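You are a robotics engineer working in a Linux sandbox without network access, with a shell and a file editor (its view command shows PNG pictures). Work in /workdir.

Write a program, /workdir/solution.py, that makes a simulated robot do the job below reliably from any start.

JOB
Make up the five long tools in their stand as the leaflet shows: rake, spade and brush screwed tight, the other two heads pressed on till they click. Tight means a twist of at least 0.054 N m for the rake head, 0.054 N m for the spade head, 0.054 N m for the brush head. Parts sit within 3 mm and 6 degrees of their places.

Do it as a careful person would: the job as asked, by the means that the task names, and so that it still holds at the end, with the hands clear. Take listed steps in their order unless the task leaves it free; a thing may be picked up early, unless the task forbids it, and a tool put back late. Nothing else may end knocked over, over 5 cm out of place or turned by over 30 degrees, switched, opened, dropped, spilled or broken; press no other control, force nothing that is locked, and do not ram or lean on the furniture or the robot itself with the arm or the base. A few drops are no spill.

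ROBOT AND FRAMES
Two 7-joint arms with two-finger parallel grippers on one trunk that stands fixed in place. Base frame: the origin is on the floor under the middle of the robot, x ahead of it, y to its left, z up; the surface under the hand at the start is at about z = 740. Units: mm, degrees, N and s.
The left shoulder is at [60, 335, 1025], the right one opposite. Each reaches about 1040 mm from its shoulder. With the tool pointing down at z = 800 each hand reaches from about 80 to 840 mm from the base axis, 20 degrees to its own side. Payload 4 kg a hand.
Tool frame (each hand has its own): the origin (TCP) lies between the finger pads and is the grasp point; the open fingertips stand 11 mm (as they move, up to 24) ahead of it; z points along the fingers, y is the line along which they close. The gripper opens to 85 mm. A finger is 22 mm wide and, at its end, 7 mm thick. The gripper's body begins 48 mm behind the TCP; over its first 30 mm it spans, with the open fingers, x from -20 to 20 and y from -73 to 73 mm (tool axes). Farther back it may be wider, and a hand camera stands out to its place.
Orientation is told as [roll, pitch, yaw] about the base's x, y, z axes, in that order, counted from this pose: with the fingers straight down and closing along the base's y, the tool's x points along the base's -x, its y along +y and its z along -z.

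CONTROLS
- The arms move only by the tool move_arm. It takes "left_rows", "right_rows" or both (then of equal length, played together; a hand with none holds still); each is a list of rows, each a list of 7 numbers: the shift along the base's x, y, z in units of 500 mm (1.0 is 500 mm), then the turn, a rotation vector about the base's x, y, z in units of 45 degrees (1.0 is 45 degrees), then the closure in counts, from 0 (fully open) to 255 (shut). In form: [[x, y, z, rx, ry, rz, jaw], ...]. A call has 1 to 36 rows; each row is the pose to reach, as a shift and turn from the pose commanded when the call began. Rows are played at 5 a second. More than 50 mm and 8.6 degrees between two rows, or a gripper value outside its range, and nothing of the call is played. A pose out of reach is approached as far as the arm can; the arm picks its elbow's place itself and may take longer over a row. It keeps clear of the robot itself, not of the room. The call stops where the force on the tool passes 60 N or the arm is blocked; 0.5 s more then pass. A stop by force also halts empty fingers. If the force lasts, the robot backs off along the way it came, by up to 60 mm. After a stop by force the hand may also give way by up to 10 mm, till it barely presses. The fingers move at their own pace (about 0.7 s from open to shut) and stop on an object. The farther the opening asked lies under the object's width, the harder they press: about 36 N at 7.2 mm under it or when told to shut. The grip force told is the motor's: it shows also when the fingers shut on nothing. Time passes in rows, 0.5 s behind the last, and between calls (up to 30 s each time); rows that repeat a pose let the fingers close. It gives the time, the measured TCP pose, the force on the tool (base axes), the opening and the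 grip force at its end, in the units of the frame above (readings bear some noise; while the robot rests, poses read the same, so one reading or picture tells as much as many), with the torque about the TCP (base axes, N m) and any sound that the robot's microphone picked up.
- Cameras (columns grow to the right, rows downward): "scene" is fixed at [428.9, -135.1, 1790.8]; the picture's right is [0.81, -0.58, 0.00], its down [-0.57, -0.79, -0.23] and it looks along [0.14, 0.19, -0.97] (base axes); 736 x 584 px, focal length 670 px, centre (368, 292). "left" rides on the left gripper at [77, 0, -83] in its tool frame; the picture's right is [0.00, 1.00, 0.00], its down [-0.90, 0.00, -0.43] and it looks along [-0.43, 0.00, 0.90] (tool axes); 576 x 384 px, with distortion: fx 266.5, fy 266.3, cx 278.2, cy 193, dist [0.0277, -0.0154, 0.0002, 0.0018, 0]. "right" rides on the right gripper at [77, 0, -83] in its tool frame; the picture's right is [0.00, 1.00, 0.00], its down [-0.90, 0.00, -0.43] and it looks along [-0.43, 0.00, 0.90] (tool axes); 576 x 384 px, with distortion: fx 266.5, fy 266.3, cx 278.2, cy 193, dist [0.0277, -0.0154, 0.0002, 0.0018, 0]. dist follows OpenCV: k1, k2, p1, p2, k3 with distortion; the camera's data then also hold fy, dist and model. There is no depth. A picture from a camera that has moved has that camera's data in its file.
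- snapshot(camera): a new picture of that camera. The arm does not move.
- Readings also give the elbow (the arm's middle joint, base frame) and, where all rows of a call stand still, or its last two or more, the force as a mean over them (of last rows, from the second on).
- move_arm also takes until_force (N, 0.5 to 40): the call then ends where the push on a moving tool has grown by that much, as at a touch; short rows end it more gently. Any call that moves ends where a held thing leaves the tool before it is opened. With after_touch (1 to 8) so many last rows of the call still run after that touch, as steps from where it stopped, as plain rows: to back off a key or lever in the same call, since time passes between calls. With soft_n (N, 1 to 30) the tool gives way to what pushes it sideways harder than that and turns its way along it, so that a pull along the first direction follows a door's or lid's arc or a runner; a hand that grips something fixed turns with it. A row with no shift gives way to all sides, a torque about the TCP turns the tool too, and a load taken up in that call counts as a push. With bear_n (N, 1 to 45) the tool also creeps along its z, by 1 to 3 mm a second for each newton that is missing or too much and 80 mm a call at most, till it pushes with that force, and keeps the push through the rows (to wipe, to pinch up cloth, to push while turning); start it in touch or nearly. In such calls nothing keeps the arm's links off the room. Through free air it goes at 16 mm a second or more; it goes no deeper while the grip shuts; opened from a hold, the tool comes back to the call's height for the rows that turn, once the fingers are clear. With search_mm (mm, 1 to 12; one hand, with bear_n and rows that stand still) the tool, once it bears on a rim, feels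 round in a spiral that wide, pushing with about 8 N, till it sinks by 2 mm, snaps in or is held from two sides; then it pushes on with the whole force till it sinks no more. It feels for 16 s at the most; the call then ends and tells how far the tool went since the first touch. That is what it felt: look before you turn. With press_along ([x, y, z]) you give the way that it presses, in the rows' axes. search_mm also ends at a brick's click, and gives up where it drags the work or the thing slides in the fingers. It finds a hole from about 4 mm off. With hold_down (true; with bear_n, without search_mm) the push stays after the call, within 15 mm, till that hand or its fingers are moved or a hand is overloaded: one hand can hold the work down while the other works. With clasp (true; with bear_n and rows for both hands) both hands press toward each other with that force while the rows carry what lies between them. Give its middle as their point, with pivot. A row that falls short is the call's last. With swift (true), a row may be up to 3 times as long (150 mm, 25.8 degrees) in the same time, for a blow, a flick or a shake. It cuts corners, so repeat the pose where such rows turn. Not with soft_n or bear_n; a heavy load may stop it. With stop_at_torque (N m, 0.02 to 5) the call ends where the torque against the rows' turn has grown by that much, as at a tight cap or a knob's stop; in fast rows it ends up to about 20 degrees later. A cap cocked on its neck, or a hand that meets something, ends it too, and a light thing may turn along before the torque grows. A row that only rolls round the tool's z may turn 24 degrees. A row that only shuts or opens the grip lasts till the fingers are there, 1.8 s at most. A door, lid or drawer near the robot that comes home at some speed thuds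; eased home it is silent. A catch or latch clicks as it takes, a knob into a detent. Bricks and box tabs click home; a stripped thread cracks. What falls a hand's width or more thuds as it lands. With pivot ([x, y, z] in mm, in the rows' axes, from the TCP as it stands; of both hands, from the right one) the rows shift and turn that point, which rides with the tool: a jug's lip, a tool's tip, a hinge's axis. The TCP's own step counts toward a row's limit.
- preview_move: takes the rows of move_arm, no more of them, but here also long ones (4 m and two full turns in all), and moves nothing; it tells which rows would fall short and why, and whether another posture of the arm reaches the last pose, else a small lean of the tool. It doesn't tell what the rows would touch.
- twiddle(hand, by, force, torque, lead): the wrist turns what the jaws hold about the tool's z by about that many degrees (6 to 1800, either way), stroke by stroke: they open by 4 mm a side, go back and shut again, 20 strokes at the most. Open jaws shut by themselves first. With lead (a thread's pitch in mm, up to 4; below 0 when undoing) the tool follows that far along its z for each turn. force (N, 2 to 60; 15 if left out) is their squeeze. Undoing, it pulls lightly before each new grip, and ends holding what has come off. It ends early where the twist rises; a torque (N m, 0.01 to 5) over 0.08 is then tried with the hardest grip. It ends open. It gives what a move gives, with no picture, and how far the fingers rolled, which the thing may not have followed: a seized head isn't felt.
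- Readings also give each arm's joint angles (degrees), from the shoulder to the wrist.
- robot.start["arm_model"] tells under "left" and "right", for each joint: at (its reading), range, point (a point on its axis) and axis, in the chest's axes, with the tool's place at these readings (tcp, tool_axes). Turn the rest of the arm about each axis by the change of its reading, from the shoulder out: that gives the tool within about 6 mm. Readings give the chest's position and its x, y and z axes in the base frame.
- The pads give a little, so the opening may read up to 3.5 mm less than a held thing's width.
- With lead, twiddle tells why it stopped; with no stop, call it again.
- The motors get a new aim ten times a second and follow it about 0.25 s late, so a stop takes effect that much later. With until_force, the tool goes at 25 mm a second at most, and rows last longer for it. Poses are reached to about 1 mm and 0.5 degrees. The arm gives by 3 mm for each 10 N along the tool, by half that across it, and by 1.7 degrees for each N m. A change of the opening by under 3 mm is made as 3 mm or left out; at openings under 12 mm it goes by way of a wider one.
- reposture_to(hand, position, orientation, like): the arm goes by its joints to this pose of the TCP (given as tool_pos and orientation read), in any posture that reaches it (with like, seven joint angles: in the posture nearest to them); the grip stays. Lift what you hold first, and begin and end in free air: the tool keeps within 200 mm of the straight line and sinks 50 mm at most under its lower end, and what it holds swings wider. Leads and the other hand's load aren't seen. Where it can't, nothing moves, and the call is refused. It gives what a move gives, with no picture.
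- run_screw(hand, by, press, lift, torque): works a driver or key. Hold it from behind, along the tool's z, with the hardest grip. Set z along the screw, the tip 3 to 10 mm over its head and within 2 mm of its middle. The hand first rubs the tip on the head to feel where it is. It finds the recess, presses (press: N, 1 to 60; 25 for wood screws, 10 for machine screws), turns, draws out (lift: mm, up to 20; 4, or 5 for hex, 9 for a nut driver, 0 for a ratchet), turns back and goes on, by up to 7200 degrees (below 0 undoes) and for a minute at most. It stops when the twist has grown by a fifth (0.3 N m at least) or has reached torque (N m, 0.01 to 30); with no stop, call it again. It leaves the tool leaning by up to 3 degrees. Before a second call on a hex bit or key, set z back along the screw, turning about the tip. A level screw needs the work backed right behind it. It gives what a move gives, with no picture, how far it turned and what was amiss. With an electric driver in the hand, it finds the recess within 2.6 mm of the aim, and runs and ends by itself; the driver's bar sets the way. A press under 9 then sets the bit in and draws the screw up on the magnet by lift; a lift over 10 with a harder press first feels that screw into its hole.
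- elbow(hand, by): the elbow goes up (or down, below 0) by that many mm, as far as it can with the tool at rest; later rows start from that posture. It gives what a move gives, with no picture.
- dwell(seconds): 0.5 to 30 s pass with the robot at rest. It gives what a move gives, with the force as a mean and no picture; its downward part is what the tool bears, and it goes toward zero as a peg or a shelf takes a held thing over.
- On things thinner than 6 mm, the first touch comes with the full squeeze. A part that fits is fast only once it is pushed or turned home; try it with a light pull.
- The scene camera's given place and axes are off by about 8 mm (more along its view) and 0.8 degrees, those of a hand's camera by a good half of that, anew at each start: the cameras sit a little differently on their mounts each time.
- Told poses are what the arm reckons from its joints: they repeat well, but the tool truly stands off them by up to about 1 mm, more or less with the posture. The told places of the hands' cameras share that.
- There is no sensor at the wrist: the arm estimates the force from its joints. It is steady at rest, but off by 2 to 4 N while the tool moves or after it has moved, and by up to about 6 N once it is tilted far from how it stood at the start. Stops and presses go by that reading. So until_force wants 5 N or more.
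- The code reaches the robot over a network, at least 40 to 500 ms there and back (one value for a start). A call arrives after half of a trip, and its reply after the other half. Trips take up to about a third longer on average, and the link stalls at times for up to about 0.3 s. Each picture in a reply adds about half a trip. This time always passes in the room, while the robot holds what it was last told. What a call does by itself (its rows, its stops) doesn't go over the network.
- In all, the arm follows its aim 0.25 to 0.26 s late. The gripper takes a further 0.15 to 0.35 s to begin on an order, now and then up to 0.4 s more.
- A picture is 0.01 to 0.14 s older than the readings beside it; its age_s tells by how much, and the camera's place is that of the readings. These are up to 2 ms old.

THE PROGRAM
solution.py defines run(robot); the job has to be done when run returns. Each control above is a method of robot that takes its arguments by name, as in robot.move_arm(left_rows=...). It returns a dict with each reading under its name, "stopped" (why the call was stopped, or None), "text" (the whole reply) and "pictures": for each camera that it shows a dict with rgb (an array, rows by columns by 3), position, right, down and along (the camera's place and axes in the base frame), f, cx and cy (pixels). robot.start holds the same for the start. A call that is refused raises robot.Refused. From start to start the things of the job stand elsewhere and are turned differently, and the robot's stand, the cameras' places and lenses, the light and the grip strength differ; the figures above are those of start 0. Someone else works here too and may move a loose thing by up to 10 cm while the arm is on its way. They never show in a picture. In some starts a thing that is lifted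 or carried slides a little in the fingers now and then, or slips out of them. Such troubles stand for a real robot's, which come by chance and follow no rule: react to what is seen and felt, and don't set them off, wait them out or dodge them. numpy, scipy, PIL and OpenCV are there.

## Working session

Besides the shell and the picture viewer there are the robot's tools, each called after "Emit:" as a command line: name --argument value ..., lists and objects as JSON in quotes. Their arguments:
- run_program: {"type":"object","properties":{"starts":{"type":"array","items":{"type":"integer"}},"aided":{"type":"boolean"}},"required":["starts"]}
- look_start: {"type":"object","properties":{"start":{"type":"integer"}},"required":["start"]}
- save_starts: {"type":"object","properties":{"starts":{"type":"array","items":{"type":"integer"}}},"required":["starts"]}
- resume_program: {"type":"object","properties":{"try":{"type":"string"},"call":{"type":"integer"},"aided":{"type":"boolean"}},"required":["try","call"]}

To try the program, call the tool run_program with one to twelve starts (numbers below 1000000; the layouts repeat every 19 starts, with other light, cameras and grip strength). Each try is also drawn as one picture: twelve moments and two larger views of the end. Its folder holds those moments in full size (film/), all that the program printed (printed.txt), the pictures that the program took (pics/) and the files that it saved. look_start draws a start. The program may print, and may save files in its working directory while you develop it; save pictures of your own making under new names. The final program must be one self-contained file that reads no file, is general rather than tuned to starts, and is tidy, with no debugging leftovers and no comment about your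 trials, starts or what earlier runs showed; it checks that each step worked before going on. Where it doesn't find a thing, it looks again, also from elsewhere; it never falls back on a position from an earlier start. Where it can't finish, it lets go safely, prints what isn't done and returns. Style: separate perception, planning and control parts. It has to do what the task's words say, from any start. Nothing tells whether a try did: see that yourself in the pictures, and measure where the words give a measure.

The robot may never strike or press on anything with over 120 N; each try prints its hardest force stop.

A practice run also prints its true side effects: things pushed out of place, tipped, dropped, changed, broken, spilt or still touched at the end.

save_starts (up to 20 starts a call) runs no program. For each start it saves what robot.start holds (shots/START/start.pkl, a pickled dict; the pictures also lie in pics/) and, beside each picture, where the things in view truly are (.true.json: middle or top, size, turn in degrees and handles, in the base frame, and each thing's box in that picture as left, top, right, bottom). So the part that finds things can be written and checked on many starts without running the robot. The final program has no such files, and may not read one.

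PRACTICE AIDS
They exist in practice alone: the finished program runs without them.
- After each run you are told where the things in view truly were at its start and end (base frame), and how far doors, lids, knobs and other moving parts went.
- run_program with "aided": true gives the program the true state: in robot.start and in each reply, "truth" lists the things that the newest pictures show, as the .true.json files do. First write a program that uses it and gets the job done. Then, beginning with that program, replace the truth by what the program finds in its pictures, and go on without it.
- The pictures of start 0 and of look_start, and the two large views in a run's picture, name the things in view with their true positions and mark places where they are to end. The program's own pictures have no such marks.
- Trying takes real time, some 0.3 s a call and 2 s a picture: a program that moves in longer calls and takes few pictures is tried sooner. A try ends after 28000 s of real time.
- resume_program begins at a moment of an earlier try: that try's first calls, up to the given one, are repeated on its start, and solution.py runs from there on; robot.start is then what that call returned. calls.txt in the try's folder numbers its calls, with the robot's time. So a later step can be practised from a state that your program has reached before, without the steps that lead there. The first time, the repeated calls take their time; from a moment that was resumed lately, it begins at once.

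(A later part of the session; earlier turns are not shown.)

```bash
cd /workdir; cat src/c2_job.py
```

```text
# ======================================================================================================
# Control: both arms in the workplace
# ======================================================================================================

class Crew:
    """The two arms, of which one works at a time, and what they know of the workplace."""

    def __init__(self, robot):
        self.hands = self.left, self.right = Hand(robot, "left"), Hand(robot, "right")
        self.world, self.busy, self.rests = World(), None, {}
        self.variations = cycle((0.0, 14.0, -14.0))     # each survey looks at the stand from other sides
        self.world.wall = max(self.world.wall, self.left.pose.p[1] + 105.0)
        for hand in self.hands:
            poses = [Pose(np.array([440.0, hand.chain.shoulder[1] * share, 1170.0]), tool_axes(0.0))
                     for share in (0.95, 0.8)]
            self.rests[hand] = next(Planner(hand.chain, hand.q, self.world).look(poses))

    def other(self, hand):
        return self.left if hand is self.right else self.right

    def planner(self, hand, world=None):
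        other = self.other(hand)
        return Planner(hand.chain, hand.q, world or self.world, arm_blocks(other.chain, self.rests[other]))

    def best(self, plan_with):
        """The cheaper of the two hands' plans, with the hand in place of the cost, or None."""
        plans = [(plan_with(self.planner(hand)), hand) for hand in self.hands]
        plans = [(plan[0] + 15.0 * (hand is not self.busy), hand, *plan[1:]) for plan, hand in plans if plan]
        return min(plans, key=lambda plan: plan[0])[1:] if plans else None

    def travel(self, hand, postures):
        """Goes through free air to the first of the postures to which there is a way."""
        other = self.other(hand)
        if self.busy is other:
            self.park(other)
        self.busy = hand
        reach = Reach(hand.chain, obstacles(self.world) + arm_blocks(other.chain, other.q), hand.opening, hand.load)
        goals, rest = list(islice(postures, 8)), self.rests[hand]
        ways = chain((stops for q in goals for stops in ([q], [rest, q])),
                     ([via, q] for q in goals[:2] for via in reach.byways(hand.q, q)))
        for stops in ways:
            routes = [reach.route(start, goal) for start, goal in zip([hand.q] + stops, stops)]
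            if None not in routes and all(hand.swing(leg) for leg in chain(*routes)):
                return
        raise NoWay(f"the {hand.side} arm found no way")

    def park(self, hand):
        self.travel(hand, [self.rests[hand]])
        self.busy = None

    def look(self, poses, hand=None):
        """A picture from the first of the poses that the hand, or else either hand, can get to."""
        if hand is None:
            hands = sorted(self.hands, key=lambda hand: hand is not self.busy)
            hand = next((hand for hand in hands if any(True for _ in self.planner(hand).look(poses))), hands[0])
        self.travel(hand, self.planner(hand).look(poses))
        hand.open(85.0)
        return hand.picture()

    def looks(self, pose_lists, hand=None):
        """A picture for each list of poses, as far as they can be got to."""
        pictures = []
        for poses in pose_lists:
            with suppress(NoWay):
                pictures.append(self.look(poses, hand))
        return pictures

    # ---- finding things

    def look_round(self, turn_number=0):
        """Each hand's pictures of the mat from above; every other time from other spots."""
        near, far, middle, wide = [(480.0, 720.0, 40.0, 260.0), (550.0, 790.0, -50.0, 230.0),
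                                   (440.0, 650.0, 130.0, 250.0)][turn_number % 3]
        views = {}
        for hand in sorted(self.hands, key=lambda hand: hand is not self.busy):
            outer = min(middle + wide * np.sign(hand.chain.shoulder[1]), self.world.wall - 150.0)
            spots = [(near, outer), (far, outer), (far if hand is self.left else near, middle)]
            views[hand] = self.looks([[look_pose(np.array([x, y, TABLE]), height, 0.0, lean) for height in (350.0, 400.0)
                                       for lean in (STRAIGHT_DOWN, 18.0, 33.0, 10.0, 40.0)] for x, y in spots], hand)
        return views

    def locate_stand(self):
        """Looks round till the stand is found; gives the pictures."""
        for turn_number in range(3):
            views = self.look_round(turn_number)
            pictures = views[self.left] + views[self.right]
            stand = find_stand(pictures) if pictures else None
            if stand is not None:
                self.world.stand = stand
                return views
        raise Mishap("the stand is nowhere to be seen")

    def survey(self):
        """Finds the stand, the cameras' true places, the bounds of the workplace and the parts."""
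        for hand in self.hands:
            hand.correct(np.zeros(9))
            self.park(hand)
        views, seen, extra = self.locate_stand(), {}, next(self.variations)
        pictures = views[self.left] + views[self.right]
        self.world = find_limits(pictures, self.world)
        for hand in sorted(self.hands, key=lambda hand: hand is not self.busy):
            stand, outward = self.world.stand, np.sign(hand.chain.shoulder[1])
            close = self.looks([[look_pose(stand.top, distance, stand.inward + outward * side * share + extra, lean)
                                 for distance in (210.0, 250.0) for share in (1.0, 0.6, 0.0)]
                                for side, lean in ((25.0, 35.0), (0.0, 68.0), (-60.0, 40.0))], hand)
            seen[hand] = calibrate(views[hand] + close, stand) if views[hand] else None
            if seen[hand] is None:
                raise Mishap(f"the {hand.side} camera did not get a good view of the stand")
        if np.linalg.norm(seen[self.left][1].top - seen[self.right][1].top) > 12.0:
            raise Mishap("the two cameras do not agree on the stand")
        self.world.stand = mean_stand([stand for _, stand in seen.values()])
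        for hand, (fix, stand) in seen.items():
            hand.correct(np.r_[fix, self.world.stand.top - stand.top])
            for picture in views[hand]:
                picture.correct(hand.fix)
        self.world = find_limits(pictures, self.world)
        self.locate_parts(pictures, fallen=False)

    def locate_parts(self, pictures, fallen):
        """Finds the parts that are not in the stand: doubtful ones from close by, missing ones from elsewhere."""
        wanted = [kind for panel in LEAFLET for kind, slot in panel if (kind.role, slot) not in self.world.fitted]
        visited, turn_numbers = [np.zeros(3)], [1, 2]
        while True:
            found, count = find_parts(pictures, self.world, wanted, fallen), len(pictures)
            self.world.loose = [part for _, part in found]
            for quality, part in found:
                new = len(visited) < 12 and np.linalg.norm(visited - part.middle, axis=1).min() > 50.0
                if new and (quality < CLEAR or part.raised):
                    visited.append(part.middle)
                    pictures = pictures + self.looks(close_looks(part))
            if len(pictures) == count:
                if len(found) == len(wanted) or not turn_numbers:
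                    return
                pictures = sum(self.look_round(turn_numbers.pop(0)).values(), pictures)

    def measure(self, picture, kind, slot):
        """How a part sits in the stand, or None if the picture does not show it there."""
        stand = refit_stand([picture], self.world)
        if stand is None:
            return None
        self.world.stand = stand
        quality, seat = refit_seated(picture, self.world, kind, slot)
        return seat if quality > FAINT and -3.0 < seat.height < 8.0 else None

    def inspect(self, kind, slot, hand=None):
        """Looks at a part's place in the stand, from further sides if need be; gives what `measure` gives.
        A blade has to show from two sides, which together tell how it faces."""
        seats = []
        for sides in ((40.0, 32.0), (-40.0, -32.0), (20.0, 8.0), (-20.0, -8.0)) if kind.bladed else ((0.0,), (25.0, -25.0)):
            poses = [inspection(self.world.stand, slot, distance, side, lean)
                     for side in sides for distance in (235.0, 270.0) for lean in (62.0, 54.0, 70.0)]
            seats += filter(None, [self.measure(picture, kind, slot) for picture in self.looks([poses], hand)])
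            if len(seats) > kind.bladed:
                self.world.fitted.add((kind.role, slot))
                return Seat.mean(seats)
        self.world.fitted.discard((kind.role, slot))
        return None

    # ---- taking and putting down

    def pick(self, part, hand, grasp, posture):
        """Has a close look at a part and lifts it; tells whether it did, or found it lying otherwise than planned for."""
        name = part.kind.name
        hand.open(grasp.opening)
        self.travel(hand, [posture])
        quality, seen = refit_loose(hand.picture(), self.world, part)
        if quality < FAINT:
            raise Mishap(f"the {name} is not where it was")
        self.world.loose = self.world.without(part).loose + [seen]
        grasp = grasp_of(seen, grasp.style)
        if abs(seen.axis @ part.axis) < 0.9 or self.planner(hand).pick(seen, grasp, 1.0) is None:
            return False
        hand.go(grasp.hover)
        if self.reach_for(hand, grasp):
            hand.shut()
            if hand.holds(grasp.width):
                hand.load = grasp.held
                hand.go(grasp.lifted, step=12.0)
                if hand.holds(grasp.width):
                    self.world = self.world.without(seen)
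                    return True
        self.world.missed.append((part.kind, grasp.style.side, grasp.style.lean))
        self.set_down(hand, grasp)
        raise Mishap(f"the fingers did not get the {name} as they should")

    @staticmethod
    def reach_for(hand, grasp):
        """Brings the open fingers gently round a part; tells whether they got there."""
        near = grasp.pose.shifted(-30.0 * grasp.pose.R[:, 2])
        for _ in range(2):
            hand.go(near, step=15.0)
            hand.trim(near)
            hand.line(hand.aim.shifted(grasp.pose.p - near.p), step=5.0, until_force=9.0)
            if np.linalg.norm(hand.pose.p - grasp.pose.p) < 3.0:
                return True
        hand.go(near, step=15.0)
        return False

    def check_hold(self, hand):
        """Sees how the held part sits in the fingers; gives the picture less what the part hides."""
        picture, kind = hand.picture(), hand.load.kind
        quality, held = refit_held(picture, hand.load)
        if not hand.holds(kind.width) or quality < FAIR:
            raise Mishap(f"the {kind.name} has slipped")
        hand.load, before = held, hand.load
        if held.axis @ before.axis < np.cos(np.radians(20.0)):
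            raise Mishap(f"the {kind.name} has tipped in the fingers")
        return picture.behind(corners_of([held.carried_to(picture.tool)]))

    def set_down(self, hand, grasp):
        """Lowers what the hand holds to the table, lets go and backs off."""
        if not hand.empty and hand.pose.p[2] > grasp.pose.p[2] + 2.0:
            hand.line(grasp.pose, step=4.0, until_force=8.0)
        hand.open(max(grasp.opening, hand.width + 8.0))
        hand.go(grasp.hover, step=15.0)

    def put_down(self, hand, suits):
        """Lays the held part on a free spot, if possible on one that suits."""
        spots = partial(self.planner(hand).put_down, hand.load, hand.width)
        for part, grasp, posture in islice(chain(spots(suits), spots(lambda part: True)), 5):
            with suppress(NoWay):
                self.travel(hand, [posture])
                if hand.empty:
                    raise Mishap(f"the {part.kind.name} has slipped out")
                self.set_down(hand, grasp)
                self.world.loose.append(part)
                return
        raise Mishap("the part could not be put down")


# ======================================================================================================
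# Control: the job
# ======================================================================================================

THREAD, TIGHT = 4 * 360.0, 0.054     # how far a head turns before it seats, and the twist asked for (N m)
SURE = 3                             # the torque reading is noisy: by so many, firm strokes must outnumber slack ones
SQUARE = 3.0                         # a wiper that faces no more than this off the row of tools is left as it is
# Where to feel for a hole: back and aside from where it was seen.
SPOTS = np.array([(0, 0), (-1, 0), (1, 0), (-0.5, 0.9), (-0.5, -0.9), (0.5, 0.9), (0.5, -0.9), (-2, 0), (2, 0)])


@dataclass(frozen=True)
class Feel:
    """How a sort of part is felt into its place."""
    depth: float        # how far below the rim the hand aims
    force: float
    needed: float       # how far below the rim the part has to come
    pitch: float        # of the spots
    lead: float = 0.0   # how far beyond the place the hand aims, as it draws back a little on its way down

    @staticmethod
    def of(kind):
        if kind.role != "head":
            return Feel(22.0, 8.0, 16.0, 1.5) if kind is FERRULE else Feel(14.0, 8.0, 8.0, 1.7)
        return Feel(14.0, 6.0, 3.4, 2.1, 0.9) if kind.screwed else Feel(24.0, 13.0, 3.4, 2.1, 0.9)


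class Job(Crew):
    def __init__(self, robot):
        super().__init__(robot)
        self.step, self.done, self.fastened, self.turned, self.upset = None, set(), set(), {}, False

    def run(self):
        try:
            self.persist(self.survey, self.let_go, 4)
            with suppress(GivenUp):
                self.persist(self.clear_the_way, self.take_stock, 4)
            for panel in LEAFLET:
                self.persist(partial(self.work_through, panel), self.take_stock, 12)
        except GivenUp:
            print("Giving up.")
        finally:
            self.finish()

    def persist(self, action, recover, tries):
        """Does something; after each mishap it recovers and goes on, unless the same one keeps coming back."""
        setbacks = []
        for _ in range(tries):
            try:
                if self.upset:
                    recover()
                    self.upset = False
                return action()
            except Mishap as mishap:
                print(f"Setback: {mishap}.")
                setbacks.append(str(mishap))
                self.upset = True
            if setbacks[-4:] == setbacks[-1:] * 4:
                break
        raise GivenUp

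    def let_go(self):
        """Gets the working hand empty and out into free air."""
        hand = self.busy
        if hand is None:
            return
        reach = Reach(hand.chain, obstacles(self.world), hand.opening, hand.load)
        if not hand.empty:
            if reach.hand_room([hand.pose]) < 5.0:
                hand.go(hand.aim.shifted(45.0 * Z), step=10.0)
            self.put_down(hand, self.fits_later)
        else:
            hand.open(max(hand.width, SCREW_OPENING))
            if reach.hand_room([hand.pose]) < 10.0:
                hand.go(hand.aim.shifted(-55.0 * hand.aim.R[:, 2]), step=15.0)

    def take_stock(self):
        self.let_go()
        pictures = sum(self.locate_stand().values(), [])
        self.world.stand = refit_stand(pictures, self.world) or self.world.stand
        if self.step is not None:
            self.inspect(*self.step)
        self.locate_parts(pictures, fallen=True)

    def finish(self):
        for action in (self.let_go, self.drop_load, *(partial(self.park, hand) for hand in self.hands)):
            with suppress(Mishap):
                action()
        missing = [f"the {kind.name} at the {COLOURS[slot]} dot" for panel in LEAFLET for kind, slot in panel
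                   if (kind, slot) not in self.done]
        print("Not done: " + ", ".join(missing) + "." if missing else "All five tools are made up.")

    def drop_load(self):
        """As a last resort, sets a held part down on whatever is below it."""
        hand = self.busy
        if hand is not None and not hand.empty:
            hand.sink(max(hand.pose.p[2] - TABLE - 20.0, 0.0), 8.0, step=5.0)
            hand.open(40.0)
            hand.go(hand.aim.shifted(-55.0 * hand.aim.R[:, 2]), step=15.0)

    # ---- the order of work

    def fits_later(self, part):
        """Whether a part could be fitted from where it is when its turn comes."""
        number = next(n for n, panel in enumerate(LEAFLET) if part.kind in dict(panel))
        slot = 2 if part.kind is FERRULE else part.kind.slot
        left = [other for other in self.world.loose if any(other.kind in dict(panel) for panel in LEAFLET[number + 1:])]
        handles = {("handle", other) for other in SLOTS if other != slot or number > 0}
        later = replace(self.world, loose=left + [part], fitted=self.world.fitted | handles)
        return any(self.planner(hand, later).pick_and_fit(part, slot) for hand in self.hands)

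    def move_one_of(self, parts):
        """Brings one of the parts to a better spot; tells whether a hand could get at any."""
        for part in parts:
            plan = self.best(lambda planner: planner.pick_to_move(part))
            if plan is not None:
                if self.pick(part, *plan):
                    self.put_down(plan[0], self.fits_later)
                return True
        return False

    def clear_the_way(self):
        """Brings out the parts that would be out of reach once the handles stand."""
        awkward = [part for part in self.world.loose if not self.fits_later(part)]
        while self.move_one_of(awkward):
            awkward = [part for part in awkward if part in self.world.loose]

    def work_through(self, panel):
        """Does the steps of one panel of the leaflet, in whichever order their parts can be got at."""
        for _ in range(3 * len(panel)):
            steps = [step for step in panel if step not in self.done]
            if not steps:
                return
            if not any(self.make_up(*step) for step in steps):
                parts = [part for part in self.world.loose if part.kind in dict(steps)]
                if not parts:
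                    raise Mishap(f"the {steps[0][0].name} is nowhere to be seen")
                hindering = sorted(self.world.loose, key=lambda other: gap_between(other, parts[0]))[1:2]
                if not self.move_one_of(parts + hindering):
                    raise Mishap(f"no hand can get at the {parts[0].kind.name}")
        raise Mishap("the work is not getting on")

    def make_up(self, kind, slot):
        """Does one step of the leaflet; tells whether there was a way to."""
        if (kind.role, slot) not in self.world.fitted:
            hole = self.world.stand.hole(slot)
            parts = sorted((p for p in self.world.loose if p.kind is kind), key=lambda p: np.linalg.norm(p.middle - hole))
            plans = ((part, self.best(lambda planner: planner.pick_and_fit(part, slot))) for part in parts)
            part, plan = next(((part, plan) for part, plan in plans if plan is not None), (None, None))
            if plan is None:
                return False
            self.step = None
            if not self.pick(part, *plan):
                return True
            self.step, self.turned[kind] = (kind, slot), 0.0
            self.fit(plan[0], kind, slot)
        self.step = kind, slot
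        if kind.role == "head" and kind not in self.fastened:
            if kind is WIPER:
                self.square_up(kind)
            if (self.screw if kind.screwed else self.press)(kind):
                self.fastened.add(kind)
        seat = self.inspect(kind, slot)
        if seat is None or seat.height > (2.0 if kind.role == "head" and kind not in self.fastened else 4.5):
            self.fastened.discard(kind)
            raise Mishap(f"the {kind.name} is not home")
        self.done.add(self.step)
        return True

    # ---- fitting

    def fit(self, hand, kind, slot):
        """Takes the held part to the stand and puts it in; if it does not go in, measures anew."""
        self.check_hold(hand)
        for aside in (0.0, 15.0, -25.0, 25.0, 0.0):
            fitting = self.sight(hand, kind, slot, aside)
            if fitting is not None and self.lower(hand, kind, slot, fitting):
                hand.open(kind.width + 10.0)
                self.world.fitted.add((kind.role, slot))
                hand.go(hand.aim.shifted(fitting.withdrawn.p - fitting.home.p), step=15.0)
                return
        raise Mishap(f"the {kind.name} did not go in")

    def sight(self, hand, kind, slot, aside):
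        """Measures the held part and the stand in one picture. Gives the way in, or None if the stand is not
        where it was or the part has slid so far that the way has to be planned anew."""
        planned, plan = hand.load, self.planner(hand).fit(hand.load, slot, aside)
        if plan is None:
            raise Mishap(f"the {kind.name} cannot be fitted as it is held")
        self.travel(hand, plan[2])
        picture = self.check_hold(hand)
        stand = refit_stand([picture], self.world)
        self.world.stand = stand or recover_stand(picture, self.world) or self.world.stand
        if stand is None or (np.linalg.norm(planned.pose.way_to(hand.load.pose), axis=1) > [10.0, 5.0]).any():
            return None
        return Fitting.of(hand.load, stand.seated(kind, slot), plan[1].swing)

    def lower(self, hand, kind, slot, fitting):
        """Feels the part down into or onto its place, at spots round the one that was seen; tells whether it went.
        It is in when it has come well below the rim, but not past its home, nor tipped."""
        feel, head = Feel.of(kind), kind.role == "head"
        hand.go(fitting.approach, step=15.0, turn_step=5.0)
        hand.go(fitting.entry, step=15.0)
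        for back, aside in feel.pitch * SPOTS:
            above = fitting.above.shifted((back - feel.lead) * fitting.away + aside * np.cross(Z, fitting.away))
            hand.go(above, step=10.0)
            hand.trim(above)
            hand.sink(6.0 + feel.depth, feel.force)
            if head or not hand.holds(kind.width):
                self.check_hold(hand)
            height = hand.pose.world(hand.load.pose.p)[2] - self.world.stand.seated(kind, slot).pose.p[2]
            if -2.5 < height < fitting.drop - feel.needed:
                if head:
                    hand.sink(height + 12.0, 13.0)
                else:
                    hand.sink(height + 2.0, 10.0, step=5.0)
                hand.rest(1.0)
                return True
            hand.go(hand.aim.shifted((above.p[2] - hand.aim.p[2]) * Z), step=10.0)
        hand.go(fitting.entry)
        hand.go(fitting.approach)
        return False

    # ---- making heads fast

    def come_to(self, head, plan_with):
        """Brings a hand before a head on its stud and has a look. Gives the hand, its plan and the head's home."""
        plan = self.best(plan_with)
        if plan is None:
            raise Mishap(f"no hand can get at the {head.name} on its handle")
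        hand, move, postures = plan
        self.travel(hand, postures)
        hand.open(85.0)
        if self.measure(hand.picture(), head, head.slot) is None and self.inspect(head, head.slot, hand) is None:
            raise Mishap(f"the {head.name} is not on its stud")
        self.travel(hand, postures)
        return hand, replace(move, axis=self.world.stand.seated(head, head.slot).pose.p)

    def press(self, head):
        """Presses a head on with the side of the shut fingers; tells whether it clicked."""
        hand, press = self.come_to(head, lambda planner: planner.pressing(head))
        hand.shut()
        hand.go(press.entry, step=15.0, turn_step=5.0)
        hand.go(press.over, step=15.0)
        clicks = hand.clicks
        for force in (28.0, 38.0):
            if hand.clicks == clicks:
                hand.sink(15.0 + 1.3 * force, force, step=3.0)
                hand.go(press.over, step=10.0)
        hand.go(press.entry, step=15.0)
        return hand.clicks > clicks

    def reach_round(self, head):
        """Brings the open fingers round the socket of a head on its stud. Gives the hand and its widest stroke."""
        hand, stroke = self.come_to(head, lambda planner: planner.screwing(head))
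        hand.open(SCREW_OPENING)
        hand.go(stroke.entry, step=15.0, turn_step=5.0)
        hand.go(stroke.at(0.5), step=12.0)
        return hand, stroke

    def square_up(self, head):
        """Turns a press-on head on its stud till it faces as in the leaflet."""
        for _ in range(5):
            seat = self.inspect(head, head.slot)
            if seat is None:
                raise Mishap(f"the {head.name} is not on its stud")
            if abs(seat.facing) < SQUARE:
                return
            hand, stroke = self.reach_round(head)
            share = np.clip(seat.facing / stroke.angle, -1.0, 1.0) / 2
            hand.follow((SCREW_OPENING, stroke.through(0.5, 0.5 - share)), (0.0, stroke.through(0.5 - share, 0.5 + share)))
            hand.sink(14.0, 13.0)
            hand.open(SCREW_OPENING)
            hand.go(stroke.at(0.5), turn_step=5.0)
            hand.go(stroke.entry, step=15.0)
        raise Mishap(f"the {head.name} does not face as it should")

    def screw(self, head):
        """Turns a head stroke by stroke till it resists with the twist that is asked for."""
        hand, stroke = self.reach_round(head)
        hand.follow((SCREW_OPENING, stroke.through(0.5, 0.0)))
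        forth, back = (0.0, stroke.through(0.0, 1.0)), (SCREW_OPENING, stroke.through(1.0, 0.0))
        firm, limit = 0, max(self.turned.get(head, 0.0), THREAD) + 900.0
        while True:
            turned = self.turned[head] = self.turned.get(head, 0.0) + stroke.angle
            if turned <= THREAD and turned % 360 > stroke.angle:
                hand.follow(forth, back)
                continue
            hand.follow(forth)
            gripped, twist = hand.holds(head.width), hand.twist_about(stroke.axis)
            hand.open(SCREW_OPENING)
            twist -= hand.twist_about(stroke.axis)
            firm = firm + 1 if twist > TIGHT and turned > THREAD else max(firm - 1, 0)
            if firm == SURE or not gripped or turned > limit:
                break
            hand.follow(back)
        hand.follow((SCREW_OPENING, stroke.through(1.0, 0.5)))
        hand.go(stroke.entry, step=15.0)
        if firm < SURE:
            raise Mishap(f"the {head.name} did not get tight")
        return True


def run(robot):
    Job(robot).run()
```

```bash
cd /workdir; cat src/c1_hand.py; cd dev; ./tr.sh 044_start216 1470 1620 200 | head -80
```

```text
# ======================================================================================================
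# Control: one arm
# ======================================================================================================

class Mishap(Exception):
    """A step did not work out; it may be worth another go."""


class NoWay(Mishap):
    """An arm found no way, and has not moved into anything."""


class GivenUp(Exception):
    """There were too many mishaps."""


def jaw_for(opening):
    return float(np.interp(opening, [0.0, 18.5, 38.5, 85.0], [255.0, 200.0, 140.0, 0.0]))


class Hand:
    """One arm: its orders and its latest readings."""

    def __init__(self, robot, side):
        self.robot, self.side = robot, side
        self.chain = Chain(robot.start["arm_model"][side], np.array(robot.start["chest position"]))
        self.jaw, self.opening, self.load, self.fix, self.clicks = 0.0, 85.0, None, np.zeros(9), 0
        self._read(robot.start)
        self.aim = self.pose

    def _read(self, reply):
        side = self.side
        self.pose = Pose(reply[f"{side}_tool_pos"] + self.fix[6:], from_rpy(reply[f"{side}_orientation"]))
        self.q = np.array(reply[f"{side}_joint angles"], float)
        self.width = reply[f"{side}_gripper_width"]
        self.force, self.torque = (np.array(reply[f"{side}_{name}"], float) for name in ("wrist_force", "torque"))
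        self.clicks += any(sound in str(reply.get("heard")) for sound in ("snap", "click"))
        return reply

    def correct(self, fix):
        """Takes on a correction of the camera and of the arm's told place; see Picture."""
        self.pose, self.aim, self.fix = *(pose.shifted(fix[6:] - self.fix[6:]) for pose in (self.pose, self.aim)), fix

    def _play(self, rows, goal, **options):
        try:
            reply = self._read(self.robot.move_arm(**{f"{self.side}_rows": rows}, **options))
        except self.robot.Refused as refusal:
            raise Mishap(f"a move of the {self.side} hand was refused") from refusal
        strayed = np.linalg.norm(self.pose.p - goal.p) > 3.0
        self.aim = self.pose if reply["stopped"] or strayed else goal
        return reply

    def line(self, goal, step=25.0, turn_step=8.0, **options):
        """Moves straight to a pose; tells whether the call was stopped on the way."""
        shift, twist = self.aim.way_to(goal)
        count = int(np.clip(np.ceil(max(np.linalg.norm(shift) / step, np.linalg.norm(twist) / turn_step)), 1, 36))
        rows = [[*(shift * k / count / 500), *(twist * k / count / 45), self.jaw] for k in range(1, count + 1)]
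        return bool(self._play(rows, goal, **options)["stopped"])

    def go(self, goal, **options):
        """Moves straight to a pose that has to be reached."""
        for _ in range(2):
            if self.line(goal, **options):
                break
            if self.aim is goal:
                return
        raise Mishap(f"the {self.side} hand did not get where it should")

    def follow(self, *legs):
        """Goes through legs in one call. Each is an opening, which is set first, and the poses that come after."""
        rows, pose = [], self.aim
        for opening, poses in legs:
            self.opening, jaw, self.jaw = opening, self.jaw, jaw_for(opening)
            for pose in [pose] * (jaw != self.jaw) + poses + poses[-1:]:
                shift, twist = self.aim.way_to(pose)
                rows.append([*(shift / 500), *(twist / 45), self.jaw])
        if self._play(rows, pose)["stopped"] or np.linalg.norm(self.pose.p - pose.p) > 5.0:
            raise Mishap(f"the {self.side} hand did not get where it should")

    def trim(self, goal):
        """Takes out what is left of the way to a pose, by the readings."""
        for _ in range(3):
            shift, twist = self.pose.way_to(goal)
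            if np.linalg.norm(shift) < 0.7 and np.linalg.norm(twist) < 0.7:
                return
            self.go(Pose(self.aim.p + shift, goal.R @ self.pose.R.T @ self.aim.R))

    def sink(self, depth, force, step=3.0):
        """Goes down by that much at most, or till it meets that force, and stays there without pressing on."""
        goal = self.aim.shifted(-depth * Z)
        if not self.line(goal, step=step, until_force=force) and self.pose.p[2] > goal.p[2] + 2.0:
            self.aim = goal
            self.line(goal.shifted((self.pose.p[2] - goal.p[2]) * Z))

    def open(self, opening):
        self.opening, self.load = opening, None
        self._set_jaw(jaw_for(opening))

    def shut(self):
        self._set_jaw(jaw_for(0.0))
        self.opening = self.width

    def _set_jaw(self, jaw):
        if jaw != self.jaw:
            self.jaw = jaw
            self._play([[0.0] * 6 + [jaw]], self.aim)

    @property
    def empty(self):
        return self.load is None or self.width < 2.0

    def holds(self, width):
        return 0.73 * width < self.width < width + 2.5

    def rest(self, seconds=0.5):
        self._read(self.robot.dwell(seconds=seconds))

    def twist_about(self, axis):
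        """The torque that the hand reads about an upright axis through a point, in N m."""
        self.rest()
        return self.torque[2] + np.cross(self.pose.p - axis, self.force)[2] / 1000

    def swing(self, q):
        """Goes by the joints to a posture; tells whether the robot agreed to."""
        self.aim = Pose(*self.chain.forward(q)[:2])
        try:
            reply = self.robot.reposture_to(hand=self.side, position=(self.aim.p - self.fix[6:]).tolist(),
                                            orientation=to_rpy(self.aim.R).tolist(), like=q.tolist())
        except self.robot.Refused:
            self.aim = self.pose
            return False
        if self._read(reply)["stopped"] or np.linalg.norm(self.pose.p - self.aim.p) > 5.0:
            self.aim = self.pose
            raise Mishap(f"the {self.side} arm was stopped on its way")
        return True

    def picture(self):
        self.rest()
        data = self.robot.snapshot(camera=self.side)["pictures"][self.side]
        return Picture(data, self.pose.shifted(-self.fix[6:]), self.width, self.fix)
[1471s c755 p73] twist brush 1485.0 0.151
[1480s c760 p73] twist brush 1540.0 0.273
[1489s c765 p73] twist brush 1595.0 0.208
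[1498s c771 p74] refit_stand err [-0.6 0.4] z 782.1 yaw 0.4
[1498s c771 p74] refit_seated q 0.67 h 1.1 f 0.0 true err [-0.6 -0.2 0.1] tilt 0 yaw -86
[1498s c771 p74] make_up tamper 3 cpu 24
[1498s c771 p74] pick tamper [777. -427. 751.] right [0.0, -5.0, 6.0, 0.0, 3.0, 0.0, 0.0] 
[1510s c777 p75] refit_loose q 0.57 moved [0.8 0.4 0. ] err [-0. -0.8 -0.4] tilt 83
[1510s c777 p75] make_up tamper 3 cpu 24
[1510s c777 p75] pick tamper [778. -427. 751.] right [0.0, -12.0, 6.0, 0.0, 4.0, 0.0, 0.0] 
[1514s c780 p76] refit_loose q 0.47 moved [-0.1 -0.3 0. ] err [-0.1 -1.1 -0.4] tilt 83
[1524s c788 p76] fit tamper 3 
[1525s c790 p77] refit_held q 0.43 moved [0.2 -0. 0.1] 0.0deg w 14.0 err [0.5 0.2 -0.8] tilt 83
[1536s c795 p78] refit_held q 0.52 moved [-0.5 1.1 -0.3] 0.0deg w 14.0 err [1. -0.5 -1.2] tilt 9
[1536s c795 p78] refit_stand err [-0.2 0.1] z 782.2 yaw 0.2
[1543s c799 p78] sink -> of 30.0 at 13.0 N: tcp [795.8 -132.6 908.6] f [0.1 2.6 -1.8] w 14.0 base z 902.2
[1544s c801 p79] refit_held q 0.34 moved [-0.8 0.2 -0.5] 0.0deg w 14.0 err [1. -0.9 -2.9] tilt 0
[1544s c801 p79] PRINT Setback: the tamper has slipped.
[1544s c801 p79] take_stock cpu 24
[1546s c802 p79] put_down 
[1549s c803 p79] heard snap
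[1549s c803 p79] STOPPED reposture_to stopped (right hand): the held thing left the tool; the commanded pose is now the measured one
[1549s c803 p79] PRINT Setback: the right arm was stopped on its way.
[1549s c803 p79] take_stock cpu 25
[1550s c804 p79] heard thud
[1586s c827 p85] refit_stand err [-0.4 0.1] z 782.0 yaw 0.1
[1594s c831 p86] refit_stand err [-0.4 0.2] z 781.4 yaw 0.1
[1594s c831 p86] refit_seated q 0.20 h 10.4 f 0.0 true err [122.5 105.7 162.4] tilt 105 yaw 37
[1600s c835 p87] refit_stand err [-0.4 0.2] z 781.9 yaw 0.1
[1600s c835 p87] refit_seated q 0.18 h 2.2 f 0.0 true err [122.6 105.7 162.9] tilt 105 yaw 37
[1600s c835 p87] find_parts 2/2 tam:0.48 wip:0.60
```

```bash
cd /workdir; cat src/b_things.py; cat dev/v1.py; cat runs/044_start216/printed.txt | head -40
```

```text
# ======================================================================================================
# The kit, and what is known of the workplace
# ======================================================================================================

COLOURS = ("red", "yellow", "green", "blue", "white")
SLOTS = range(5)
TABLE = 740.0
STAND_HALF, STAND_HEIGHT = np.array([147.0, 40.0]), 42.0
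HOLE_PITCH, HOLE_ROW, HOLE_SIDE, HOLE_DEPTH, DOT_ROW, DOT_RADIUS = 55.0, 8.0, 16.7, 32.0, -20.0, 8.0
GRIP_LENGTH, SHAFT_END, SHAFT_RADIUS, STUD_RADIUS = 80.0, 150.0, 4.0, 2.5
SOCKET_LENGTH, SOCKET_RADIUS = 14.0, 6.75
LEAFLET_HALF, LEAFLET_LENGTH, LEAFLET_SLOPE = 210.0, 345.0, 51.0


@dataclass(frozen=True)
class Kind:
    """A sort of part. Lengths along it count from its base: the butt of a handle, the mouth of a head."""
    name: str
    role: str
    slot: int
    length: float
    width: float        # across the fingers, where it is gripped
    hold: float         # how far along it the fingers may reach
    bulk: tuple         # the greatest half width and half thickness
    rest: tuple         # height of the base and slope of the axis as it lies on the table
    screwed: bool = False

    @property
    def bladed(self):
        """Whether it is wider than thick, so that it matters how it faces."""
        return self.bulk[0] > self.bulk[1]


HANDLES = [Kind(f"{colour} handle", "handle", slot, 160.0, 16.0, 77.0, (8.0, 8.0), (8.0, 0.0))
           for slot, colour in enumerate(COLOURS)]
FERRULE = Kind("ferrule", "ferrule", -1, 15.0, 16.0, 19.0, (8.0, 8.0), (8.0, 0.0))
RAKE = Kind("rake", "head", 0, 44.0, 13.5, 15.5, (14.0, 6.75), (9.3, -11.0), screwed=True)
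SPADE = Kind("spade", "head", 1, 52.0, 13.5, 15.5, (12.0, 6.75), (8.9, -9.0), screwed=True)
BRUSH = Kind("brush", "head", 2, 40.0, 13.5, 15.5, (7.5, 7.5), (6.75, 1.0), screwed=True)
TAMPER = Kind("tamper", "head", 3, 42.0, 13.5, 15.5, (13.5, 13.5), (7.9, 7.5))
WIPER = Kind("wiper", "head", 4, 46.0, 13.5, 15.5, (14.0, 8.0), (8.0, 0.0))
HEADS = [RAKE, SPADE, BRUSH, TAMPER, WIPER]
# The leaflet's panels, as lists of (kind of part, its slot in the stand).
LEAFLET = [list(zip(HANDLES, SLOTS)), [(FERRULE, slot) for slot in SLOTS],
           [(head, head.slot) for head in HEADS[:3]], [(head, head.slot) for head in HEADS[3:]]]


@dataclass(frozen=True, eq=False)
class Part:
    """A part and its frame: the origin is its base, z its axis, y the way in which it is widest."""
    kind: Kind
    pose: Pose

    @staticmethod
    def lying(kind, middle, direction):
        height, slope = kind.rest
        R = turn(Z, direction) @ turn(Y, 90.0 - slope)
        base = np.array([*middle[:2], 0.0]) - R[:, 2] * kind.length / 2
        return Part(kind, Pose(np.array([*base[:2], TABLE + height]), R))

    @staticmethod
    def standing(kind, base, facing=0.0):
        return Part(kind, Pose(np.asarray(base, float), turn(Z, facing)))

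    @property
    def axis(self):
        return self.pose.R[:, 2]

    @property
    def slope(self):
        return np.degrees(np.arcsin(np.clip(self.axis[2], -1.0, 1.0)))

    @property
    def steep(self):
        """Whether it is a short part that stands on one of its ends."""
        return abs(self.slope) > 45.0 and self.kind.role != "handle"

    @property
    def raised(self):
        """Whether it leans, is on its head or edge, or lies on something, as it may after a fall."""
        return self.middle[2] > TABLE + 15.0 or self.on_edge

    @property
    def on_edge(self):
        return self.kind is WIPER and abs(self.pose.R[2, 1]) > 0.7

    @property
    def middle(self):
        return self.at(self.kind.length / 2)

    def at(self, length):
        return self.pose.p + length * self.axis

    def rolled(self, deg):
        return Part(self.kind, Pose(self.pose.p, self.pose.R @ turn(Z, deg)))

    def held_by(self, tool):
        """The same part, told in the tool's frame."""
        return Part(self.kind, Pose(tool.local(self.pose.p), tool.R.T @ self.pose.R))

    def carried_to(self, tool):
        """A part told in the tool's frame, now in the base frame."""
        return Part(self.kind, Pose(tool.world(self.pose.p), tool.R @ self.pose.R))


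@dataclass(frozen=True, eq=False)
class Stand:
    """The middle of the stand's top, and the bearing from its red end to its white end."""
    top: np.ndarray
    yaw: float

    @property
    def pose(self):
        return Pose(self.top, turn(Z, self.yaw))

    @property
    def inward(self):
        """The bearing, square to the row of holes, that leads away from the robot."""
        return wrap(2 * (self.yaw + 90.0)) / 2

    def is_under(self, points, margin=0.0):
        return (np.abs(self.pose.local(points)[..., :2]) < STAND_HALF + margin).all(axis=-1)

    def hole(self, slot):
        return self.pose.world([(slot - 2) * HOLE_PITCH, HOLE_ROW, 0.0])

    def dot(self, slot):
        return self.pose.world([(slot - 2) * HOLE_PITCH, DOT_ROW, 0.6])

    def seated(self, kind, slot):
        """A part as it sits when it is home."""
        height = {"handle": 0.0, "ferrule": GRIP_LENGTH, "head": SHAFT_END}[kind.role] - HOLE_DEPTH
        return Part.standing(kind, self.hole(slot) + height * Z, self.inward)


@dataclass
class World:
    """What is known of the workplace. The first values are cautious limits that hold until it has been seen."""
    front: float = 300.0        # x of the table's edge
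    wall: float = 470.0         # y of the wall on the left
    border: float = -450.0      # y where the neighbour's mat begins
    leaflet: tuple = (np.array([760.0, 0.0]), 0.0, 600.0)   # middle of its foot, bearing of its lean, half width
    stand: Stand = None
    loose: list = field(default_factory=list)
    fitted: set = field(default_factory=set)                # (role, slot)
    missed: list = field(default_factory=list)              # (kind, side, lean) of each grasp that came to nothing

    def without(self, part):
        return replace(self, loose=[other for other in self.loose if other is not part])

    def in_stand(self):
        kinds = {"handle": HANDLES, "ferrule": [FERRULE] * 5, "head": HEADS}
        return [self.stand.seated(kinds[role][slot], slot) for role, slot in sorted(self.fitted)]
from data import *
def get(run,idx):
    L=pickle.load(open(f'/workdir/runs/{run}/log.pkl','rb'))
    files=[f for f in sorted(glob.glob(f'/workdir/runs/{run}/pics/*.png'),key=lambda f:int(os.path.basename(f).split('_')[0])) if not os.path.basename(f).startswith('000')]
    out=[]
    for i in idx:
        e=L[i]; rgb=cv2.imread(files[i])[...,::-1]
        p=Picture(dict(e['data'],rgb=rgb),Pose(e['p'],e['R']),e['width'],np.r_[e['fix'],0,0,0][:9])
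        p.e,p.truth,p.rgb,p.side,p.index=e,e['truth'],rgb,e['side'],i; out.append(p)
    return out
if __name__=='__main__':
    ims=[]
    for a in sys.argv[2:]:
        run,idx=a.split(':'); ims+=[label(p.rgb.copy(),f'{run} {p.index} {p.e["tag"]}') for p in get(run,map(int,idx.split(',')))]
    wr('a.png',tile(ims,int(sys.argv[1])))
1544 Setback: the tamper has slipped.
1549 Setback: the right arm was stopped on its way.
2004 Setback: the tamper did not go in.
2115 Setback: the tamper has tipped in the fingers.
2213 Setback: the tamper has tipped in the fingers.
2695 Setback: the tamper did not go in.
3128 Setback: the tamper did not go in.
3589 Setback: the tamper did not go in.
4039 Setback: the tamper did not go in.
4039 Giving up.
4058 Not done: the tamper at the blue dot, the wiper at the white dot.
4058 end, cpu 95, 408 pictures
```

```bash
cd /workdir/dev; grep -n "FAIR\b" ../src/*.py | head; python v1.py 2 044_start216:78,79,86,87; cat ../src/s4_parts.py
```

```text
../src/c2_job.py:205:        if not hand.holds(kind.width) or quality < FAIR:
../src/s4_parts.py:7:FAINT, FAIR, CLEAR = 0.3, 0.35, 0.5  # qualities of a fit: under the first it is none, over the last it is beyond doubt


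# ======================================================================================================
# Perception: parts on the table, in the hand and in the stand
# ======================================================================================================

FAINT, FAIR, CLEAR = 0.3, 0.35, 0.5  # qualities of a fit: under the first it is none, over the last it is beyond doubt


def motion(about, shifts, turns):
    """A batch of rigid motions, as a function of points; the turns are rotation vectors in degrees."""
    R = Rotation.from_rotvec(turns, degrees=True).as_matrix()
    return lambda points: (points - about) @ R.transpose(0, 2, 1) + (about + shifts)[:, None]


def fit_part(views, part, about, freedoms, spans, bodies=None, caution=0.0):
    """Moves a part till its outline suits the views, which are (picture, the mat's tone) pairs. Each of the
    freedoms is a shift and a turn about a point, worth about 1 mm. With caution, it moves no farther than the
    views give cause for. Gives (quality from 0 to 1, part)."""
    freedoms, bodies = np.array(freedoms, float), bodies or bodies_at(part)
    size = min(picture.pixel_size(part.middle) for picture, _ in views)
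    spacing = max(2.0 * size, np.ptp(np.concatenate([corners for _, corners in bodies]), axis=0).max() / 50)
    outlines = [Outline.of(bodies, picture.eye.p, spacing) for picture, _ in views]

    def moves(offsets):
        return motion(about, *np.hsplit(offsets @ freedoms, 2))

    def quality(offsets):
        good, weight = map(np.hstack, zip(*(o.match(*view, moves(offsets)) for o, view in zip(outlines, views))))
        return (good * weight).sum(axis=1) / np.maximum(weight.sum(axis=1), 0.5 * outlines[0].weights.sum())

    best = search(lambda offsets: quality(offsets) - caution * np.linalg.norm(offsets, axis=1),
                  spans, [np.clip(2.0 * size, 1.0, 1.5)] * len(spans), 0.2)
    score, nudges = float(quality(best[None])[0]), np.eye(len(spans) + 1, len(spans), -1)
    for _ in range(6):
        gaps, weight = map(np.hstack, zip(*(o.gaps(view[0], moves(best + nudges)) for o, view in zip(outlines, views))))
        slopes, weight = gaps[1:] - gaps[0], weight / (1 + np.square(gaps[0] / 0.6)) / (weight.sum() + 1e-6)
        stiffness = (slopes * weight) @ slopes.T + (caution / 5 + 1e-3) * np.eye(len(spans))
        best = best - np.linalg.solve(stiffness, (slopes * weight) @ gaps[0] + caution / 5 * best).clip(-1.5, 1.5)
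    shift, twist = np.split(best @ freedoms, 2)
    pose = part.pose.turned(Rotation.from_rotvec(twist, degrees=True).as_matrix(), about).shifted(shift)
    return score, Part(part.kind, pose)


def slide(direction):
    return [*direction, 0.0, 0.0, 0.0]


def swivel(axis, radius):
    return [0.0, 0.0, 0.0, *np.degrees(axis / radius)]


def table_views(pictures, world, raised=False):
    """The pictures less what the tools hide and, unless a raised part is sought, the stand; each with the mat's tone."""
    hiding = tool_corners(world) + ([] if raised else [stand_corners(world.stand)])
    return [(picture.behind(hiding, 3.0), picture.grey(world.stand)) for picture in pictures]


def best_views(views, part):
    def merit(view):
        seen = view[0].sample(np.concatenate(corners_of([part]))[None])[1].mean()
        return seen ** 3 / np.linalg.norm(view[0].eye.p - part.middle) ** 2

    views = sorted(views, key=merit, reverse=True)[:3]
    return [view for view in views if merit(view) >= (0.1 if part.raised else 0.35) * merit(views[0])]


def fit_loose(views, part, span):
    """Fits a loose part, which keeps its height and slope."""
    views, along = best_views(views, part), heading(bearing(part.axis))
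    if part.kind is FERRULE and part.steep:
        return fit_part(views, part, part.middle, [slide(X), slide(Y)], [span, span])
    freedoms = [slide(along), slide(np.cross(Z, along)), swivel(Z, part.kind.length / 2)]
    quality, part = fit_part(views, part, part.middle, freedoms, [span + part.kind.length / 40, span, 3.0])
    return quality * trust(part), part


def trust(part):
    """A lying ferrule's plain outline suits much else, too."""
    return 0.8 if part.kind is FERRULE and not part.steep else 1.0


def fit_fallen(views, part):
    """Fits a part that may rest in any way."""
    (x, y, z), kind = part.pose.R.T, part.kind
    freedoms = [slide(z), slide(y), slide(x), swivel(x, kind.length / 2), swivel(y, kind.length / 2), swivel(z, kind.bulk[0])]
    for _ in range(2):
        quality, part = fit_part(best_views(views, part), part, part.middle, freedoms, [1.0, 1.0, 1.0, 1.0, 1.0, 0.0],
                                 caution=0.002)
    return quality, part


def usual_shapes(kind):
    """The ways in which a part rests on the bare table, each over the origin and pointing along x."""
    return [Part.lying(kind, np.zeros(2), 0.0)] + [Part.standing(kind, TABLE * Z)] * (kind is FERRULE)


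def fallen_shapes(kind):
    """The other ways in which it may have come to rest: on the stand, leaning on something, or on its head."""
    shapes = [Part(kind, shape.pose.shifted(STAND_HEIGHT * Z)) for shape in usual_shapes(kind)]
    if kind.role == "handle":
        shapes += [Part(kind, Pose((TABLE + 7.5) * Z, turn(Y, 90.0 - slope))) for slope in (12.0, 25.0, 38.0)]
    elif kind in (BRUSH, TAMPER, WIPER):
        shapes += [Part(kind, Pose((TABLE + kind.length) * Z, turn(Y, 180.0)))]
    if kind is WIPER:
        shapes += [Part(kind, Pose((TABLE + kind.bulk[0]) * Z, turn(Y, 90.0))).rolled(90.0)]
    return shapes


def candidates(views, world, shapes, count):
    """Likely places for each of some shapes, whose gripped ends lie at about one height."""
    materials = sorted({material for shape in shapes for material, _ in bodies_of(shape.kind)})
    greys, level = dict(views), np.mean([corners_of([shape])[0][:, 2].mean() for shape in shapes])

    def maps_of(picture, tones):
        edges = [edginess(shifted(tones, i, j) - shifted(tones, -i, -j)) for i, j in ((1, 0), (1, 1), (0, 1), (-1, 1))]
        colours = [likeness(tones - greys[picture], MATERIALS[material]) for material in materials]
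        return edges + colours + [np.full(edges[0].shape, value, np.float32) for value in picture.eye.p]

    maps, highest, known = blend(list(greys), level, maps_of)
    maps[4:-3] = (maps[4:-3] + highest[4:-3]) / 2   # glare can take the colour out of a part in any one picture
    foot, lean, half = world.leaflet
    places = grid(XS, YS, level)
    sheet = Pose(np.array([*foot, 0.0]), turn(Z, lean)).local(places)
    within = (places[..., :2] > [world.front - 15.0, world.border - 130.0]) & (places[..., :2] < [REACH, world.wall - 5.0])
    allowed = known & within.all(axis=-1) & ((sheet[..., 0] < -4.0) | (np.abs(sheet[..., 1]) > half))
    if level > world.stand.top[2] + 3.0:
        allowed &= world.stand.is_under(places, 25.0)
    busy = cv2.blur(maps[:4].mean(axis=0), (13, 13)) * allowed
    for shape in shapes:
        material, corners = bodies_at(shape)[0]
        anchor = np.array([*corners.mean(axis=0)[:2], level])
        rank = cv2.blur(maps[4 + materials.index(material)], (5, 5)) * busy
        cells = np.argpartition(-rank.ravel(), 12000)[:12000]
        cells = cells[rank.ravel()[cells] > 0.0]
        spots = places.reshape(-1, 3)[cells]
        rays = spots - maps[-3:].reshape(3, -1).T[cells]
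        slants = (rays[:, None, :2] / rays[:, None, 2:]).astype(np.float32)
        outline = Outline.of(bodies_at(shape), [0.0, 0.0, 1e4], max(3.0, shape.kind.length / 25))
        layers = [4 + [MATERIALS[m] for m in materials].index(tuple(map(tuple, r))) for r in outline.ranges]
        directions = np.arange(0.0, 360.0, 4.0 if shape.kind.role == "handle" else 12.0)
        directions = directions[:1] if shape.steep and shape.kind is not WIPER else directions

        def looked_up(layer, points, direction):
            points = ((points - anchor) @ turn(Z, direction).T / CELL).astype(np.float32)
            i, j = np.moveaxis(np.rint(points[:, :2] - (slants * points[:, 2:] if shape.raised else 0.0)).astype(int), -1, 0)
            return maps.take(cells[:, None] + (np.array(layer) * len(XS) + i) * len(YS) + j, mode="clip")

        scores = []
        for direction in directions:
            bins = np.round([(bearing(n) + direction) / 45.0 for n in outline.outward]).astype(int) % 4
            colours = looked_up(layers, outline.inner, direction)
            scores.append((looked_up(bins, outline.points, direction) * (0.3 + 0.7 * colours)).mean(axis=1))
        best = np.max(scores, axis=0)
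        for _ in range(count(shape.kind) if len(cells) else 0):
            k = np.argmax(best)
            spin_by = turn(Z, directions[np.argmax(scores, axis=0)[k]])
            yield Part(shape.kind, shape.pose.turned(spin_by, anchor).shifted(spots[k] - anchor))
            best[np.linalg.norm(spots - spots[k], axis=1) < 14.0] = -1.0


def share_out(fits, wanted):
    """One of the (quality, part) fits for each wanted kind, as far as they go, and no two on the same spot."""
    sites = []      # each holds the fits that are rivals for one spot, the best first
    for quality, part in sorted(fits, key=lambda fit: fit[0], reverse=True):
        if quality > FAINT:
            site = next((site for site in sites if gap_between(part, site[0][1]) < 9.0), None)
            sites.append([(quality, part)]) if site is None else site.append((quality, part))
    table = [[next((fit for fit in site if fit[1].kind is kind), (0.0, None)) for site in sites] for kind in wanted]
    merits = np.reshape([[fit[0] ** 2 for fit in row] for row in table], (len(wanted), len(sites)))
    chosen = linear_sum_assignment(merits, maximize=True)
    return [table[i][j] for i, j in zip(*chosen) if table[i][j][1] is not None]


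def find_parts(pictures, world, wanted, fallen):
    """(quality, part) for those of the wanted kinds, one entry for each part, that show. With `fallen`, those
    that are not clearly seen on the bare table are also sought where and how a fall may have left them."""
    if not wanted or not pictures:
        return []
    views, kinds = table_views(pictures, world), list(dict.fromkeys(wanted))
    shapes = [shape for kind in kinds for shape in usual_shapes(kind)]
    parts = candidates(views, world, shapes, lambda kind: {"handle": 2, "ferrule": 14, "head": 5}[kind.role])
    fits = [fit for fit in (fit_loose(views, part, 3.0) for part in parts) if fit[1].middle[0] > world.front - 8.0]
    sure = [part for quality, part in share_out(fits, wanted) if quality > CLEAR]
    for kind in kinds if fallen else ():
        if sum(part.kind is kind for part in sure) < wanted.count(kind):
            fits += find_fallen([picture.behind(corners_of(sure), 1.0) for picture in pictures], world, kind)
    return share_out(fits, wanted)


def find_fallen(pictures, world, kind):
    """(quality, part) for the likeliest places of a raised part."""
    views = table_views(pictures, world, raised=True)
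    fits = [fit_loose(views, part, 3.0) for shape in fallen_shapes(kind) for view in views
            for part in candidates([view], world, [shape], lambda kind: 3 if kind is FERRULE else 2)]
    fits = [fit_fallen(views, part) for _, part in sorted(fits, key=lambda fit: fit[0], reverse=True)[:6]]
    return [(0.9 * quality * trust(part), part) for quality, part in fits]     # with so much freedom, a fit proves less


def gap_between(a, b):
    """The least distance between the axes of two parts."""
    first, second = (np.linspace(part.at(4.0), part.at(part.kind.length - 4.0), 25) for part in (a, b))
    return np.linalg.norm(first[:, None] - second, axis=-1).min()


def refit_loose(picture, world, part):
    """(quality, part) for a loose part, from close by, where a ferrule also shows whether it stands or lies."""
    views = table_views([picture], world, part.raised)
    if not part.raised and not part.steep:
        part = Part.lying(part.kind, part.middle, bearing(part.axis))
    quality, part = fit_loose(views, part, 7.0)
    if part.kind is FERRULE and not part.raised:
        shapes = [Part.lying(FERRULE, part.middle, direction) for direction in range(0, 180, 30)]
        shapes.append(Part.standing(FERRULE, [*part.middle[:2], TABLE]))
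        rival = max((fit_loose(views, shape, 3.0) for shape in shapes), key=lambda fit: fit[0])
        return rival if rival[0] > quality + 0.03 else (quality, part)
    return quality, part


def roll_of(picture, part):
    """By how much a held blade is rolled between the pads. The slant of the edges of its near face tells that."""
    material, corners = bodies_of(part.kind)[1]
    face = corners[corners[:, 0] * part.pose.local(picture.eye.p)[0] > 0]
    view, y = unit(part.middle - picture.eye.p), picture.tool.R[:, 1]
    freedoms = [swivel(part.axis, 12.0), slide(y), slide(np.cross(y, view)), slide(3 * view), swivel(y, 12.0)]
    _, seen = fit_part([(picture, None)], part, part.at(28.0), freedoms, [2.0, 0.0, 0.0, 1.0, 1.0],
                       [(material, part.pose.world(face)), bodies_at(part)[0]], caution=0.002)
    return part.pose.way_to(seen.pose)[1] @ part.axis


def refit_held(picture, held):
    """(quality, part in the tool's frame) for a held part, which may have slid or swung between the pads.
    In the hand's shade its colours tell nothing, and only a handle is long enough to show how far off it is."""
    part, (x, y, z), views = held.carried_to(picture.tool), picture.tool.R.T, [(picture, None)]
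    upward = np.cross(y, unit(part.middle - picture.eye.p))
    quality, seen = fit_part(views, part, part.middle, [slide(y), slide(upward)], [3.0, 9.0], caution=0.005)
    if part.kind.role == "handle":
        part = Part(part.kind, part.pose.shifted((seen.middle - part.middle) @ y * y))
        bodies = bodies_at(part) + [(COLOURS[part.kind.slot], part.pose.world(box(8.0, 8.0, GRIP_LENGTH, GRIP_LENGTH)))]
        freedoms = [slide(x), slide(z), swivel(y, 70.0), slide(y)]
        quality, seen = fit_part(views, part, part.at(70.0), freedoms, [10.0, 5.0, 6.0, 0.0], bodies, caution=0.01)
    elif part.kind.screwed and part.kind.bladed:
        seen = seen.rolled(roll_of(picture, seen))
    if part.kind.role == "head":    # a push off its middle tips it between the pads
        pivot, freedoms = part.at(SOCKET_LENGTH / 2), [slide(y), slide(upward), swivel(y, 30.0)]
        rivals = [fit_part(views, Part(part.kind, part.pose.turned(turn(y, angle), pivot)), pivot, freedoms, [1.0, 3.0, 4.0])
                  for angle in (-50.0, -30.0, 30.0, 50.0)]
        quality, seen = max([(quality, seen)] + [(score - 0.1, rival) for score, rival in rivals], key=lambda fit: fit[0])
    return quality, seen.held_by(picture.tool)


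@dataclass(frozen=True)
class Seat:
    """How a part sits in the stand: how far above its home, and how far anticlockwise from its proper facing."""
    height: float
    facing: float

    @staticmethod
    def mean(seats):
        doubled = sum(heading(2 * seat.facing) for seat in seats)
        return Seat(np.mean([seat.height for seat in seats]), bearing(doubled) / 2)


def refit_seated(picture, world, kind, slot):
    """(quality, seat) for a part in the stand. A blade may face any way; of two that look alike, the nearer counts."""
    home, views = world.stand.seated(kind, slot), [(picture, picture.grey(world.stand))]
    freedoms = [slide(Z), slide(unit(np.cross(Z, home.middle - picture.eye.p)))] + [swivel(Z, 12.0)] * kind.bladed
    fits = []
    for facing in range(-80, 100, 20) if kind.bladed else [0]:
        quality, part = fit_part(views, home.rolled(facing), home.pose.p, freedoms, [9.0, 2.0, 2.0][:len(freedoms)], caution=0.004)
        fits.append((quality, Seat(part.pose.p[2] - home.pose.p[2], wrap(2 * (bearing(part.pose.R[:, 0]) - world.stand.inward)) / 2)))
    return max(fits, key=lambda fit: fit[0] - 0.001 * abs(fit[1].facing))
```

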